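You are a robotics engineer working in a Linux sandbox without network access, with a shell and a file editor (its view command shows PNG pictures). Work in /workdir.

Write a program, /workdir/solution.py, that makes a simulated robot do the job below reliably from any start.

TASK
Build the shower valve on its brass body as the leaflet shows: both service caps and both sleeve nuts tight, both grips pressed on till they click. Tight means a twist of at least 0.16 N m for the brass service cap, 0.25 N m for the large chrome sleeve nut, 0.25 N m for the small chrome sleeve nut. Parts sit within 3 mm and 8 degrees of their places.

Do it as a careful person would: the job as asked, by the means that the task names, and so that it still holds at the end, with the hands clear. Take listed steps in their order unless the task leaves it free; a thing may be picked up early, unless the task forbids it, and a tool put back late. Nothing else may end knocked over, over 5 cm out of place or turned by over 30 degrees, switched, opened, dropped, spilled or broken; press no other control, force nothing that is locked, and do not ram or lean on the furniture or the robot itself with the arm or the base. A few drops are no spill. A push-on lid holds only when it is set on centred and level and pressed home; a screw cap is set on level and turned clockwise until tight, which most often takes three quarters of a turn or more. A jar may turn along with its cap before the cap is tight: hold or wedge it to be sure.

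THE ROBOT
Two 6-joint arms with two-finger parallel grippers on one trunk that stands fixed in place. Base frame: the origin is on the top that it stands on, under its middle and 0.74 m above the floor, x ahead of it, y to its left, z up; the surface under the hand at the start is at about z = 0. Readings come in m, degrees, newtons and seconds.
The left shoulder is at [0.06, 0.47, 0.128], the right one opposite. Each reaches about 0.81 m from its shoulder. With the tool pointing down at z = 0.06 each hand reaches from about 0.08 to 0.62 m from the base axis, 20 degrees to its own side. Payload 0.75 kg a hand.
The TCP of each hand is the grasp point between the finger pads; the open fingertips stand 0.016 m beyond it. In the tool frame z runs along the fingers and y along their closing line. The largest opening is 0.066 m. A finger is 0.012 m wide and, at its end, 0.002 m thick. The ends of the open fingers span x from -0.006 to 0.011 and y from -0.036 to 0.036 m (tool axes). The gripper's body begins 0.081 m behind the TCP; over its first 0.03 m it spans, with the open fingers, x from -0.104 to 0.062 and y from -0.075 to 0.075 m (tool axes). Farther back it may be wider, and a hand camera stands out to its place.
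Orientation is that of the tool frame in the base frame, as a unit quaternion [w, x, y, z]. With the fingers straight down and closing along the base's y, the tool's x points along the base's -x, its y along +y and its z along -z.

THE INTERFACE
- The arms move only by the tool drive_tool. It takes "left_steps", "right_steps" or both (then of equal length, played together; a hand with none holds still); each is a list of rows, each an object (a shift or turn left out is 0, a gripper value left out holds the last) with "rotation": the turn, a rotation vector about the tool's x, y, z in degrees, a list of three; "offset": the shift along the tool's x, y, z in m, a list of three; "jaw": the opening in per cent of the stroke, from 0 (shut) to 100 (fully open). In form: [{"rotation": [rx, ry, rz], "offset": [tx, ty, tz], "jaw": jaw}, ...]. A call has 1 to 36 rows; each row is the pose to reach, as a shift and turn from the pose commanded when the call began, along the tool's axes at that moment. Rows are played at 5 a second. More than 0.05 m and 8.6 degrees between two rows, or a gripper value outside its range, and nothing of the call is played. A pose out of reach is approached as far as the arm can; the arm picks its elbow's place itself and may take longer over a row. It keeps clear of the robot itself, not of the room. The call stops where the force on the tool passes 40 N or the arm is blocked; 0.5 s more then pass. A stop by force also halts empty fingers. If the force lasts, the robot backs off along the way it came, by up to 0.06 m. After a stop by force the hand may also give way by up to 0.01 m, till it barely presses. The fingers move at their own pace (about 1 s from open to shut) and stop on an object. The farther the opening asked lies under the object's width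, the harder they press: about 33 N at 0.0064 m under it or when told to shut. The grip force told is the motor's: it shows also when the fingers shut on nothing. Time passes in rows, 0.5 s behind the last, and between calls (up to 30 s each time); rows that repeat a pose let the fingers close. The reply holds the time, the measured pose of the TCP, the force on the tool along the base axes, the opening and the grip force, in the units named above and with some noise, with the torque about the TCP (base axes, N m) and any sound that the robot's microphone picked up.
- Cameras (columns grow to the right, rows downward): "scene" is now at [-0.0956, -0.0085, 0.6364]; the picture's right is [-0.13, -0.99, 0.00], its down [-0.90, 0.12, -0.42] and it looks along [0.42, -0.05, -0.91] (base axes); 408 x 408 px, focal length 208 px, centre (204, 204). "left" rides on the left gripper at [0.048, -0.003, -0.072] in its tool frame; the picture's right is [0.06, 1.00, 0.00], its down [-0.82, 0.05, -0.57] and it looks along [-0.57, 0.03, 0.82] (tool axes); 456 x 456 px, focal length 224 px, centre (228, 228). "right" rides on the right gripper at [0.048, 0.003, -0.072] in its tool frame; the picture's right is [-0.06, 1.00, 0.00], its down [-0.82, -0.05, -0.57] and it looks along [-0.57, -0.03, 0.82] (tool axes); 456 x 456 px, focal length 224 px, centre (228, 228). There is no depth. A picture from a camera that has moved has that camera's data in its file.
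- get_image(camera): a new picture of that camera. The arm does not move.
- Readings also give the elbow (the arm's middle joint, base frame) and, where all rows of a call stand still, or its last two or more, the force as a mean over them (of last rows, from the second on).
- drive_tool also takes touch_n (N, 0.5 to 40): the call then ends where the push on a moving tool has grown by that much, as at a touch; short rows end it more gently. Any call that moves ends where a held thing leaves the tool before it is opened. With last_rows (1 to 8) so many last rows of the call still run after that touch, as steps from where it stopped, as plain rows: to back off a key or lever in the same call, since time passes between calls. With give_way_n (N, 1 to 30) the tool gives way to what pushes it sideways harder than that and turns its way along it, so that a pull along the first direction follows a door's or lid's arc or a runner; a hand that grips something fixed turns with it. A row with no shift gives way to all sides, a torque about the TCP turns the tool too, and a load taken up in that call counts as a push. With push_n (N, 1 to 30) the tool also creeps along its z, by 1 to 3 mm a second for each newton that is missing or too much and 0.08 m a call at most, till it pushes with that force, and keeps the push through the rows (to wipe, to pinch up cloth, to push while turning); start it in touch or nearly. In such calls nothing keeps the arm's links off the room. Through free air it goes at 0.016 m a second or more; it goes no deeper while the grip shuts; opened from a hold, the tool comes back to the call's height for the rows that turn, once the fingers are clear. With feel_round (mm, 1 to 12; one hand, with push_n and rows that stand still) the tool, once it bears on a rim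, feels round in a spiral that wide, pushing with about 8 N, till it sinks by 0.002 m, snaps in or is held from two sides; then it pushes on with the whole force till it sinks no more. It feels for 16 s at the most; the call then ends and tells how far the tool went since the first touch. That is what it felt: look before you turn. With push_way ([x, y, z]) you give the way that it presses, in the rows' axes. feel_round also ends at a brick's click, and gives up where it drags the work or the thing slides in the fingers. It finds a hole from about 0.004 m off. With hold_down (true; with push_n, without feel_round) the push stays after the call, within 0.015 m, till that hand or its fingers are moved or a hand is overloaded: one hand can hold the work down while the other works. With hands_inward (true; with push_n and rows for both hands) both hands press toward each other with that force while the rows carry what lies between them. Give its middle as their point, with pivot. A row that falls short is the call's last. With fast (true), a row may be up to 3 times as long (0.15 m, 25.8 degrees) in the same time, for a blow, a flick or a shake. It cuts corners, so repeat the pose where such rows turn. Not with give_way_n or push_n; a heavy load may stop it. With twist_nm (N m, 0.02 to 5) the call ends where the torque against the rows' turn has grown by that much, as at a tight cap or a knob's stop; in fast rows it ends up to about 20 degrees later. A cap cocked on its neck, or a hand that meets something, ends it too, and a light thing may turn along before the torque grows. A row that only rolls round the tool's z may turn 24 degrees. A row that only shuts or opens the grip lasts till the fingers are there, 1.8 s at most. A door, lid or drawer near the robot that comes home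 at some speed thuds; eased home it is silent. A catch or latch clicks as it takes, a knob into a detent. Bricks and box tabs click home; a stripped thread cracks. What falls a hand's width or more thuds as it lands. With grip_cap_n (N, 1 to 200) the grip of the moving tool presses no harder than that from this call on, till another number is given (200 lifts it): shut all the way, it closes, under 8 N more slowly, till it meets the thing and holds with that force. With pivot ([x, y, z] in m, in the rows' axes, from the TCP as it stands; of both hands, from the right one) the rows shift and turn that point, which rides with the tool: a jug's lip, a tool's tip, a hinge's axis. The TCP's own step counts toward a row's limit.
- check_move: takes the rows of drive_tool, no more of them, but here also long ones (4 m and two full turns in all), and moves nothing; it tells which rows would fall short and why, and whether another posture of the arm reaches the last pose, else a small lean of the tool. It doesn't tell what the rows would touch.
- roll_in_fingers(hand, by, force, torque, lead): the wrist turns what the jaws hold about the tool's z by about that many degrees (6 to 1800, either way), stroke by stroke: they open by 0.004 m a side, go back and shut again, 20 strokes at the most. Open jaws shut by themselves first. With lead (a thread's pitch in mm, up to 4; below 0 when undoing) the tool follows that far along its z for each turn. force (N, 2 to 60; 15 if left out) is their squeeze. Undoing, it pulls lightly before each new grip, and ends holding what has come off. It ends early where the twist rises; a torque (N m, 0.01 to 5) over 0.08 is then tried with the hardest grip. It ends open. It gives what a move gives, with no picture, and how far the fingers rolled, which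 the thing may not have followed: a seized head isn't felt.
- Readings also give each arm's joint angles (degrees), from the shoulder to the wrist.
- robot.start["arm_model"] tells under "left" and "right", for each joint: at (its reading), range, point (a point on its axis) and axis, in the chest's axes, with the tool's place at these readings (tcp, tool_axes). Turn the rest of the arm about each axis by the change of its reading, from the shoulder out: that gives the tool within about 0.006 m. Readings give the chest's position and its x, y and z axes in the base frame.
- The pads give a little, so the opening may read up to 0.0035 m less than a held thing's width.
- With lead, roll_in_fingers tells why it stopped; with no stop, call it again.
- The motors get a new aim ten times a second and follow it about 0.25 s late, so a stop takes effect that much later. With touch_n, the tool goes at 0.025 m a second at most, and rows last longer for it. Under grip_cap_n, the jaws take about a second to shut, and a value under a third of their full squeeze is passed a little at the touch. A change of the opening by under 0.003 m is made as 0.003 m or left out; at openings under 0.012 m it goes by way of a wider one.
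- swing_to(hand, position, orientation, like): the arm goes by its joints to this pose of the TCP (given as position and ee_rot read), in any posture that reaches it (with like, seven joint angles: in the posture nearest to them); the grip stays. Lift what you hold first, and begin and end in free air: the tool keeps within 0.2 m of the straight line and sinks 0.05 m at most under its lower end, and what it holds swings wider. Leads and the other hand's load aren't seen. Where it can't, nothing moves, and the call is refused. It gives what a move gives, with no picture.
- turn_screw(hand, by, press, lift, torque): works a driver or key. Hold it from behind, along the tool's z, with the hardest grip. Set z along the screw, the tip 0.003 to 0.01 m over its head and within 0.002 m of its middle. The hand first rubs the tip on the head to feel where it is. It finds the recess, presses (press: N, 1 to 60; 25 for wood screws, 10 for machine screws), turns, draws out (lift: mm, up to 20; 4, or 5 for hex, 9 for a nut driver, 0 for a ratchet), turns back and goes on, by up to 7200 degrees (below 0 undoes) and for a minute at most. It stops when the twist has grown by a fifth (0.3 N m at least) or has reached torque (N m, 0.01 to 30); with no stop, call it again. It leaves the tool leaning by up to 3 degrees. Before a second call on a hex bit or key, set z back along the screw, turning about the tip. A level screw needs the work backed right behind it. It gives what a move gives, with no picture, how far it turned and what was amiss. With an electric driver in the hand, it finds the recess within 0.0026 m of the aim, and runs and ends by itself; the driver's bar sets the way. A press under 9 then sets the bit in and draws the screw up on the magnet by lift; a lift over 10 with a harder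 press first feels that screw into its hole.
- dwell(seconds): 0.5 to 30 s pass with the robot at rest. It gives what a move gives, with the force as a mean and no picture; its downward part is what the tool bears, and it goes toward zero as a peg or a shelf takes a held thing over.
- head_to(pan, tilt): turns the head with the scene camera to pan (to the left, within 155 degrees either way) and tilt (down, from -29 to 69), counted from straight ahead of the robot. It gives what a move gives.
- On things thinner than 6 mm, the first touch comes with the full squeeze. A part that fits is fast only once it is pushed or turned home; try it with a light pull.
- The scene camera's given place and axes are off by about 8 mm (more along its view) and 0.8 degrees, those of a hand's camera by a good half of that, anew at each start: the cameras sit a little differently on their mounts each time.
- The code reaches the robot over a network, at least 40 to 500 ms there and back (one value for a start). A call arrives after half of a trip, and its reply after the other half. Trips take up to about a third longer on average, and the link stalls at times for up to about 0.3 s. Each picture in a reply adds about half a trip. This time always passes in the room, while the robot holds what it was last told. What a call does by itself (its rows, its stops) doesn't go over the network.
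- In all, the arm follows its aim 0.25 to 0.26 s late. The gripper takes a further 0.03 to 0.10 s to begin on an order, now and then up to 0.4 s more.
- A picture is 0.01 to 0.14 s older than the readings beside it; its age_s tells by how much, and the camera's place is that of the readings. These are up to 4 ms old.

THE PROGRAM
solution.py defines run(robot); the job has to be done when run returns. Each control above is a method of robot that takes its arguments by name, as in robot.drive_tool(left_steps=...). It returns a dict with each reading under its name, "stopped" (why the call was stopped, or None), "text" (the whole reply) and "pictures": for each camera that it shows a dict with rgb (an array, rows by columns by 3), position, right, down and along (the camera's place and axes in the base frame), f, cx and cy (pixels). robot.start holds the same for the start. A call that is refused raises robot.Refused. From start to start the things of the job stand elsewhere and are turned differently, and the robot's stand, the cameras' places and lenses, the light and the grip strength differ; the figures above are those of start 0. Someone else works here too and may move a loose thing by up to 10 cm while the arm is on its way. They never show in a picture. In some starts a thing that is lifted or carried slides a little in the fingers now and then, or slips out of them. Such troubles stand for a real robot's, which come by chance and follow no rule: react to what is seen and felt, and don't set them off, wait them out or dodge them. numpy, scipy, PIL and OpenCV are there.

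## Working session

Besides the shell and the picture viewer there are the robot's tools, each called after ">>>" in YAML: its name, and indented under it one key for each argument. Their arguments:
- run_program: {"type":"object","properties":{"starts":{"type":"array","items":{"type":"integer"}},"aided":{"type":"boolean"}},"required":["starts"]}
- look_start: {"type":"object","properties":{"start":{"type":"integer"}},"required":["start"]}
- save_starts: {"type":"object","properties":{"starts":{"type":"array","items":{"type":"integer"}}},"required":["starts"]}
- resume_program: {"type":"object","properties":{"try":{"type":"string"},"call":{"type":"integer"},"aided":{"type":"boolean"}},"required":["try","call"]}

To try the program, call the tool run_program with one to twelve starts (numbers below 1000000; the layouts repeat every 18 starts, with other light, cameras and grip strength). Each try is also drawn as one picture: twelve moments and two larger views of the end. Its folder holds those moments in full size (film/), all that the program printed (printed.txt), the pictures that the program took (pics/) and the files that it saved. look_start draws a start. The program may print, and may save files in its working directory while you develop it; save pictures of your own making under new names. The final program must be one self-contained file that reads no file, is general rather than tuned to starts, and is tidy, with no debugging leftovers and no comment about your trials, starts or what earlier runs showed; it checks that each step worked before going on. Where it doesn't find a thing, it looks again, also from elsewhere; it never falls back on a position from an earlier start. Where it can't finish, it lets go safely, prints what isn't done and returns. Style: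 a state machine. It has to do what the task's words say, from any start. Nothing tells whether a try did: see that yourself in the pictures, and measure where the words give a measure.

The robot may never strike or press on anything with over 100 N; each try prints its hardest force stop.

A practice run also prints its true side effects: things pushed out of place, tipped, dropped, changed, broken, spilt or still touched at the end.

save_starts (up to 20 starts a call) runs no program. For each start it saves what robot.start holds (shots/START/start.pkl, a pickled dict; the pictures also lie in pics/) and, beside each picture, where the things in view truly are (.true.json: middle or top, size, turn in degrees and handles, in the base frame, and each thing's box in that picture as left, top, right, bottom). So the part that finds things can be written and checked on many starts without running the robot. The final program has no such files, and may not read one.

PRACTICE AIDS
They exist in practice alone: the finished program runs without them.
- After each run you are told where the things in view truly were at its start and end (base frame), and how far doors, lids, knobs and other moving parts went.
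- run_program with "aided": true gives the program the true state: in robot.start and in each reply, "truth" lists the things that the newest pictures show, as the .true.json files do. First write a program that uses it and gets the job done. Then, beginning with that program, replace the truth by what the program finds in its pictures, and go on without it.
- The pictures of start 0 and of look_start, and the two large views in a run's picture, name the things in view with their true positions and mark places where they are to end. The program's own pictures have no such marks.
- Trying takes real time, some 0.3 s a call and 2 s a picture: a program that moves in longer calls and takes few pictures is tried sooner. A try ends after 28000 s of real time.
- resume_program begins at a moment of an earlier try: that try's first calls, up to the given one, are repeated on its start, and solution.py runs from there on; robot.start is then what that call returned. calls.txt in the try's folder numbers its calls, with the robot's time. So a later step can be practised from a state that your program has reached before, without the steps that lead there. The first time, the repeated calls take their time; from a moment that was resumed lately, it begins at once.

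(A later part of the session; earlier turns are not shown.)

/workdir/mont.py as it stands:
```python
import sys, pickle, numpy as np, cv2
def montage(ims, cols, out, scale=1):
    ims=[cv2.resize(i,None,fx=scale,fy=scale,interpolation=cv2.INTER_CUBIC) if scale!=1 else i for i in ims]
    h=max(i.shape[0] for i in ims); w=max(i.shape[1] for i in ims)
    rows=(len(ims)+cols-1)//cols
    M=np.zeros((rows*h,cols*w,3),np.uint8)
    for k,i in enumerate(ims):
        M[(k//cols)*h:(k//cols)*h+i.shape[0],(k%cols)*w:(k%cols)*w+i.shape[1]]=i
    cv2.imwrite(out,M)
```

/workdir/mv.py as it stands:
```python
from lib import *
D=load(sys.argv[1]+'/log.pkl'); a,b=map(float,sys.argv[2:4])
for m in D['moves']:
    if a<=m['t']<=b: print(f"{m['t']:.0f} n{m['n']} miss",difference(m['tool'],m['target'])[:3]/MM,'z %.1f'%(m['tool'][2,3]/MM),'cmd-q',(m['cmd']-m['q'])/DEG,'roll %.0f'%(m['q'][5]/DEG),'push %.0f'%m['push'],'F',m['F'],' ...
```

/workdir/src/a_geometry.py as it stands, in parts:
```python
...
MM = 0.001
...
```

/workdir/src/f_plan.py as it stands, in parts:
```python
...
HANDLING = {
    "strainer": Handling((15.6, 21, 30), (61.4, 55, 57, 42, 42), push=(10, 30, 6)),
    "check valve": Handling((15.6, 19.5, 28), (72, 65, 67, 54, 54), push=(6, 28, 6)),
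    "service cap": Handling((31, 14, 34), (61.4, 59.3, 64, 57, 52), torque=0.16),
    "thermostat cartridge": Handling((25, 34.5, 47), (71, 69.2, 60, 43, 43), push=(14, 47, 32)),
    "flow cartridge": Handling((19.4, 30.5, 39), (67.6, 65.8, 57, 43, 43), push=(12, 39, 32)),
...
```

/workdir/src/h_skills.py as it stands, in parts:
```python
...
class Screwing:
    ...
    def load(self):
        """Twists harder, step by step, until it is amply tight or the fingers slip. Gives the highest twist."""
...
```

View /workdir/v/a.png

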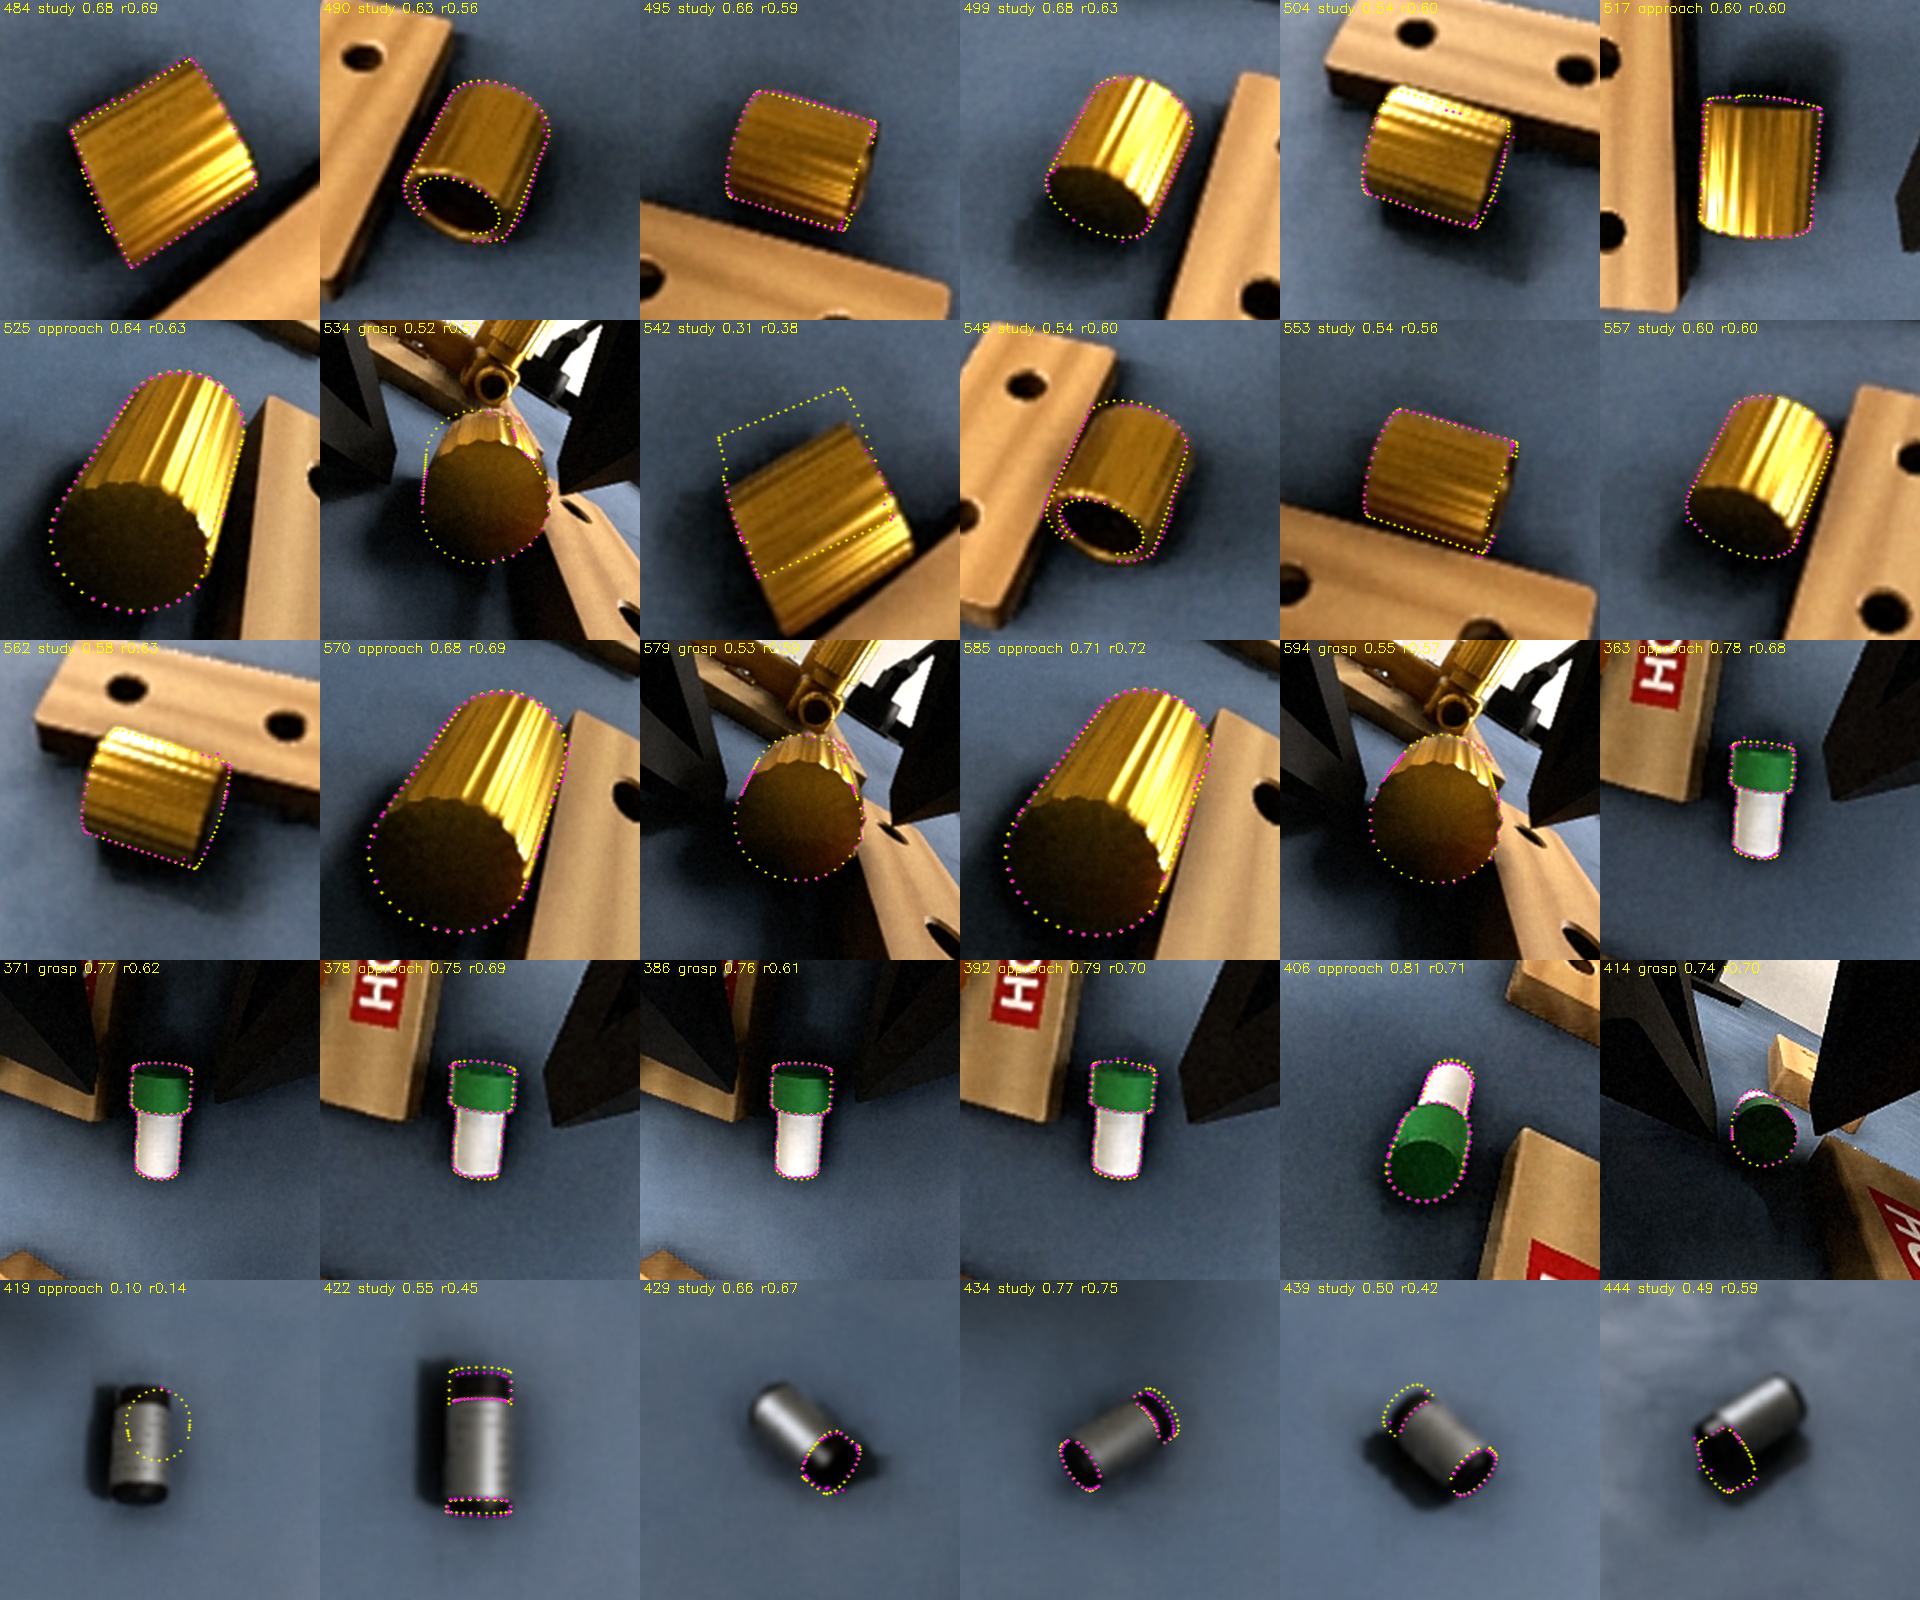

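```bash
cd /workdir; g(){ echo "== $1"; awk -v a=$2 -v b=$3 '{t=$1+0} t>=a&&t<=b' runs/$1/events.txt | grep -v recover | cut -c1-130; }; grep -n '!!' runs/026_start6/events.txt | tail -2; T=$(grep '!! the fingers did not' runs/026_start6/events.txt | head -1 | sed 's/s .*//'); g 026_start6 $((T-60)) $((T+75)) | grep -v "^[0-9]*s #[0-9]*       "; g 026_start8 808 865; g 026_start15 1318 1345
```

```text
281:892s #498 !! the fingers did not close on it
294:937s #518 !! the fingers are 3 mm off
== 026_start6
850s #469 inspect thermostat cartridge left
850s #470    truth [0.255, 0.1, 0.076] tilt 0 foot 43.00 yaw -123.00
850s #470 press thermostat cartridge left
852s #472    truth [0.255, 0.1, 0.076] tilt 0 foot 43.00 yaw -123.00
871s #487 inspect thermostat cartridge left
871s #488    truth [0.255, 0.1, 0.076] tilt 0 foot 43.00 yaw -123.00
871s #488 next_step thermostat cartridge left
871s #488 choose flow cartridge left
871s #488 approach flow cartridge right tilt 0 w19 way 0->0 at [ 389. -133.   29.] b0.65 r 0.47 relay True
882s #491 grasp flow cartridge right
891s #497    truth [0.387, -0.134, 0.029] tilt 0 foot 0.00 yaw 175.00
892s #498 !! the fingers did not close on it
896s #500 choose flow cartridge right
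896s #500 search flow cartridge right
899s #502    truth [0.386, -0.134, 0.029] tilt 0 foot 0.00 yaw 169.00
904s #504    truth [0.386, -0.134, 0.029] tilt 0 foot 0.00 yaw 169.00
909s #506    truth [0.386, -0.134, 0.029] tilt 0 foot 0.00 yaw 169.00
914s #508    truth [0.386, -0.134, 0.029] tilt 0 foot 0.00 yaw 169.00
918s #510    truth [0.386, -0.134, 0.029] tilt 0 foot 0.00 yaw 169.00
918s #510 choose flow cartridge right
918s #510 approach flow cartridge right tilt 32 w19 way 0->0 at [ 389. -133.   29.] b0.63 r 0.47 relay False
928s #512 grasp flow cartridge right
937s #518    truth [0.386, -0.134, 0.029] tilt 0 foot 0.00 yaw 169.00
937s #518 !! the fingers are 3 mm off
940s #519 choose flow cartridge right
940s #519 approach flow cartridge right tilt 8 w19 way 0->0 at [ 389. -131.   29.] b0.78 r 0.47 relay True
944s #521 grasp flow cartridge right
953s #527    truth [0.386, -0.134, 0.029] tilt 0 foot 0.00 yaw 169.00
957s #529 put_down flow cartridge right
== 026_start8
809s #466    truth [0.39, 0.15, 0.072] tilt 0 foot 43.00 yaw -70.00
817s #472       F0 z84.9 xy-0.3,0.0 aim0.0,0.0,84.6 read[1.8, -1.1, 4.0]  
818s #473       F0 z82.4 xy0.1,-0.3 aim0.0,0.0,80.9 read[0.9, -0.6, 4.2]  
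820s #474       F0 z81.8 xy0.2,-0.0 aim0.0,0.0,78.4 read[3.5, -2.8, 13.5]  
821s #475       F9 z81.8 xy0.2,0.0 aim0.0,0.0,77.8 read[2.8, -2.6, 19.5]  
822s #476       F18 z81.9 xy0.3,0.1 aim0.0,0.0,77.8 read[-6.4, 5.7, 25.3]  
823s #477       F26 z81.9 xy0.4,0.2 aim0.0,0.0,77.8 read[-4.6, 3.1, 32.6]  
825s #478       F29 z81.7 xy0.2,-0.1 aim0.2,-0.1,81.7 read[3.0, -2.7, 1.3] stopped in row 3 (left hand): the force on the tool pas
827s #479 inspect flow cartridge left
827s #480    truth [0.39, 0.15, 0.072] tilt 0 foot 43.00 yaw -71.00
827s #480 next_step flow cartridge left
827s #480 choose large nut left
827s #480 approach large nut left tilt 8 w51 way 0->0 at [254. -65.  11.] b0.80 r 0.57 relay False
832s #482 grasp large nut left
840s #488    truth [0.25, -0.067, 0.011] tilt 0 foot 0.00 yaw 83.00
844s #490 carry large nut left
847s #491 set_on large nut left
847s #492    truth [0.305, 0.15, 0.136] tilt 0 foot 125.00 yaw 100.00 inhand [-1.4  1.   0.2] tilt 0.1
856s #498       F0 z88.2 xy0.5,0.7 aim0.0,0.0,89.2 read[0.0, 0.6, 3.0]  
857s #499       F0 z85.2 xy0.7,-0.3 aim0.0,0.0,84.7 read[1.4, -0.4, 2.8]  
858s #500       F0 z82.0 xy1.0,-0.0 aim0.0,0.0,81.6 read[0.8, 0.3, 3.1]  
859s #501       F0 z77.8 xy0.5,0.1 aim0.0,0.0,78.5 read[1.0, -0.3, 2.7]  
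861s #502       F0 z73.8 xy0.3,0.5 aim0.0,0.0,74.2 read[0.8, -0.3, 2.3]  
862s #503       F0 z69.2 xy-0.3,-0.4 aim0.0,0.0,70.2 read[-0.5, -0.4, 2.1]  
863s #504       F0 z65.4 xy0.0,-0.4 aim0.0,0.0,65.6 read[1.0, -0.5, 3.4]  
864s #505       F0 z62.2 xy-0.6,-0.1 aim0.0,0.0,61.9 read[-0.6, 0.8, 9.3]  
== 026_start15
1320s #716    truth [0.255, -0.001, 0.085] tilt 0 foot 80.00 yaw -38.00
1328s #722       F0 z88.4 xy1.1,0.4 aim0.0,0.0,88.6 read[2.5, 5.0, 12.8]  
1329s #723       F0 z88.4 xy1.1,0.5 aim0.0,0.0,84.4 read[3.8, 6.1, 16.2]  
1330s #724       F5 z88.3 xy2.3,0.3 aim2.3,0.3,88.3 read[2.1, 3.1, 1.3] stopped in row 2 (right hand): the force on the tool passe
1332s #725 inspect stop ring right
1332s #726    truth [0.255, 0.0, 0.085] tilt 0 foot 80.00 yaw -35.00
1332s #726 next_step stop ring right
1332s #726 choose temperature grip right
1332s #726 approach temperature grip right tilt 8 w45 way 0->0 at [ 214. -187.   14.] b0.81 r 0.32 relay False
1337s #728 grasp temperature grip right
1345s #734    truth [0.211, -0.187, 0.014] tilt 0 foot 0.00 yaw 92.00
```

```bash
cd /workdir; grep -n "^49[5-9]\|^ *49[5-9]" runs/026_start6/calls.txt | cut -c1-260; python3 mv.py runs/026_start6 886 897; python3 mv.py runs/026_start6 932 938;  python3 mv.py runs/026_start15 1325 1331; python3 mv.py runs/026_start8 819 826; python3 - <<'E'
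exec(open('/workdir/lib.py').read())
for r in sorted(glob.glob('runs/026*')):
    D=load(r+'/log.pkl'); print(r,[ (e['kind'][:6],round(e['pic']['opening']/MM-HANDLING[e['kind']].width/MM,1)) for e in D['log'] if e['tag']=='set_on'])
E
```

```text
495:495 889.1 s drive_tool
496:496 890.7 s drive_tool
497:497 890.8 s get_image
498:498 892.4 s drive_tool
499:499 893.8 s drive_tool
888 n5 miss [0.05 0.12 0.76] z 67.0 cmd-q [-0.08 -0.05  1.14 -0.16 -0.56 -0.13] roll -0 push 0 F [0.1, 1.3, 4.5] Tz -0.05 op 35.0 
889 n5 miss [-0.96 -0.49 -0.01] z 56.4 cmd-q [-0.1   0.23  0.61 -0.12 -0.16 -0.07] roll -0 push 0 F [1.1, 1.1, 3.1] Tz 0.03 op 35.0 
891 n5 miss [-0.06  0.01 -0.89] z 45.6 cmd-q [-0.06  0.18  0.5  -0.12  0.08  0.08] roll -0 push 0 F [0.7, 1.4, 4.5] Tz 0.04 op 35.0 
896 n10 miss [ 0.41 -0.15 -1.63] z 92.4 cmd-q [-0.15 -1.79  0.54 -0.14 -0.45  0.2 ] roll -1 push 0 F [0.9, 1.1, -5.0] Tz -0.02 op 37.1 
932 n5 miss [ 1.3  -0.51  1.97] z 81.0 cmd-q [ 0.02  0.26  0.56 -0.3  -0.21  0.24] roll -9 push 0 F [1.0, 0.4, 3.8] Tz 0.07 op 35.0 
934 n5 miss [ 1.45 -0.79  0.06] z 69.2 cmd-q [ 0.2   0.16  0.5  -0.38  0.02  0.26] roll -10 push 0 F [1.0, 0.4, 5.2] Tz 0.07 op 35.0 
936 n5 miss [0.11 1.41 0.31] z 59.6 cmd-q [ 0.02  0.04  0.81  0.01 -0.24  0.16] roll -10 push 0 F [0.7, 0.2, 3.7] Tz 0.05 op 35.0 
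937 n5 miss [-2.48  0.79 -0.3 ] z 49.1 cmd-q [-0.02  0.17  0.58 -1.22 -0.39  1.37] roll -12 push 0 F [0.3, 0.6, 4.1] Tz 0.07 op 35.0 
1325 n3 miss [ 1.51 -0.79 -3.57] z 112.6 cmd-q [ 0.06  0.78  0.03  0.22  0.22 -0.02] roll -3 push 0 F [0.8, 2.0, 3.9] Tz 0.01 op 29.9 
1327 n3 miss [ 1.49 -0.18 -2.96] z 108.5 cmd-q [ 0.17  0.57  0.42  0.24 -0.09  0.1 ] roll -3 push 0 F [1.1, 0.7, 3.8] Tz 0.01 op 29.9 
1328 n3 miss [ 1.06  0.43 -0.2 ] z 104.4 cmd-q [ 0.09  0.79  0.57  0.25 -0.2   0.04] roll -3 push 0 F [2.5, 5.0, 12.8] Tz 0.03 op 29.8 
1329 n3 miss [1.06 0.42 4.03] z 104.4 cmd-q [ 0.12  1.33  0.45  0.14 -0.15  0.05] roll -3 push 0 F [3.8, 6.1, 16.2] Tz 0.03 op 29.8 
1330 n3 miss [2.27 0.23 3.95] z 104.3 cmd-q [ 0.  0. -0. -0.  0. -0.] roll -3 push 5 F [2.1, 3.1, 1.3] Tz 0.07 op 29.9 STOP
820 n3 miss [0.19 0.02 3.41] z 97.8 cmd-q [ 0.09  0.75  0.5   0.34 -0.46 -0.55] roll -4 push 0 F [3.5, -2.8, 13.5] Tz 0.0 op 12.4 
821 n3 miss [0.18 0.12 4.02] z 97.8 cmd-q [ 0.06  1.69  0.85  0.4  -0.34 -0.62] roll -4 push 9 F [2.8, -2.6, 19.5] Tz 0.0 op 12.4 
822 n3 miss [0.2  0.18 4.18] z 98.0 cmd-q [ 0.12  2.55  1.26  0.25 -0.26 -0.54] roll -4 push 18 F [-4.16, 2.92, 25.77] Tz 0.0 op 12.4 
823 n3 miss [0.3  0.28 4.18] z 98.0 cmd-q [ 0.11  3.34  1.73  0.24 -0.26 -0.57] roll -4 push 26 F [-2.86, 2.01, 33.57] Tz -0.02 op 12.4 
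825 n3 miss [0.18 0.01 3.92] z 97.7 cmd-q [ 0.  0. -0. -0.  0.  0.] roll -4 push 29 F [-0.69, -0.26, 38.74] Tz -0.05 op 12.4 STOP
runs/026_start15 [('strain', np.float64(-0.8)), ('strain', np.float64(-0.7)), ('check ', np.float64(-1.1)), ('check ', np.float64(-1.1)), ('servic', np.float64(0.0)), ('servic', np.float64(-0.6)), ('thermo', np.float64(0.0)), ('flow c', np.float64(-1.0)), ('large ', np.float64(0.1)), ('small ', np.float64(0.6)), ('stop r', np.float64(-0.9)), ('temper', np.float64(-0.2)), ('flow g', np.float64(-0.6))]
runs/026_start16 [('strain', np.float64(-0.9)), ('strain', np.float64(-0.9))]
runs/026_start6 [('strain', np.float64(-0.9)), ('strain', np.float64(-0.7)), ('check ', np.float64(-1.0)), ('check ', np.float64(-1.0)), ('servic', np.float64(-0.1)), ('servic', np.float64(-0.4)), ('thermo', np.float64(0.0)), ('flow c', np.float64(-1.2)), ('large ', np.float64(-1.2)), ('small ', np.float64(0.5)), ('stop r', np.float64(-1.9)), ('temper', np.float64(-0.8)), ('flow g', np.float64(-1.2))]
runs/026_start7 [('strain', np.float64(-0.7)), ('strain', np.float64(-0.7)), ('check ', np.float64(-1.1)), ('check ', np.float64(-1.1)), ('servic', np.float64(-0.6)), ('servic', np.float64(-0.3)), ('thermo', np.float64(0.0)), ('flow c', np.float64(-1.1)), ('large ', np.float64(0.4)), ('small ', np.float64(0.8)), ('stop r', np.float64(-1.3)), ('temper', np.float64(-0.5)), ('flow g', np.float64(-0.3))]
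runs/026_start8 [('strain', np.float64(-0.8)), ('strain', np.float64(-0.8)), ('check ', np.float64(-1.2)), ('check ', np.float64(-1.2)), ('servic', np.float64(-0.6)), ('servic', np.float64(0.2)), ('thermo', np.float64(-0.2)), ('flow c', np.float64(-1.0)), ('large ', np.float64(0.2)), ('small ', np.float64(0.7)), ('stop r', np.float64(-0.9)), ('temper', np.float64(-1.0)), ('flow g', np.float64(-0.2))]
runs/026_start9 [('strain', np.float64(-0.7)), ('strain', np.float64(-0.7)), ('check ', np.float64(-1.1)), ('check ', np.float64(-1.1)), ('servic', np.float64(-0.6)), ('servic', np.float64(0.0)), ('thermo', np.float64(-0.2)), ('flow c', np.float64(-0.9)), ('large ', np.float64(0.2)), ('small ', np.float64(-0.3)), ('stop r', np.float64(-1.7)), ('temper', np.float64(-0.4)), ('flow g', np.float64(-0.7))]
```

```bash
cd /workdir && ls && wc -l src/*.py && cat mk.sh
```

```text
__pycache__
ba.pkl
ba.py
bak
cal.py
cal2.py
cv.py
fing.py
fr.py
kin.py
layouts.pkl
lib.py
lib0.py
mk.sh
mont.py
mv.py
mv2.py
old_d_arm.py
pics
plot.py
ports.py
pv.py
runs
s2.py
shots
solution.py
src
st.py
start0
t1.py
t10.py
t11.py
t12.py
t13.py
t14.py
t15.py
t16.py
t17.py
t18.py
t19.py
t2.py
t20.py
t21.py
t22.py
t23.py
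t24.py
t25.py
t26.py
t27.py
t28.py
t29.py
t3.py
t30.py
t31.py
t32.py
t4.py
t5.py
t6.py
t7.py
t8.py
t9.py
tt.py
v
   151 src/a_geometry.py
   324 src/b_board.py
   225 src/c_parts.py
    96 src/c_spot.py
   287 src/d_arm.py
    52 src/dev_base.py
    29 src/dev_cal.py
    36 src/dev_data.py
    45 src/dev_job.py
   111 src/dev_mech.py
    32 src/dev_photo.py
    16 src/dev_run.py
    15 src/dev_skip.py
   219 src/e_scene.py
   195 src/f_plan.py
   126 src/g_cell.py
   181 src/h_skills.py
   354 src/i_job.py
  2494 total
cd /workdir; cat src/[a-z]_*.py src/dev_base.py "$@" > solution.py; python3 -m py_compile solution.py
```

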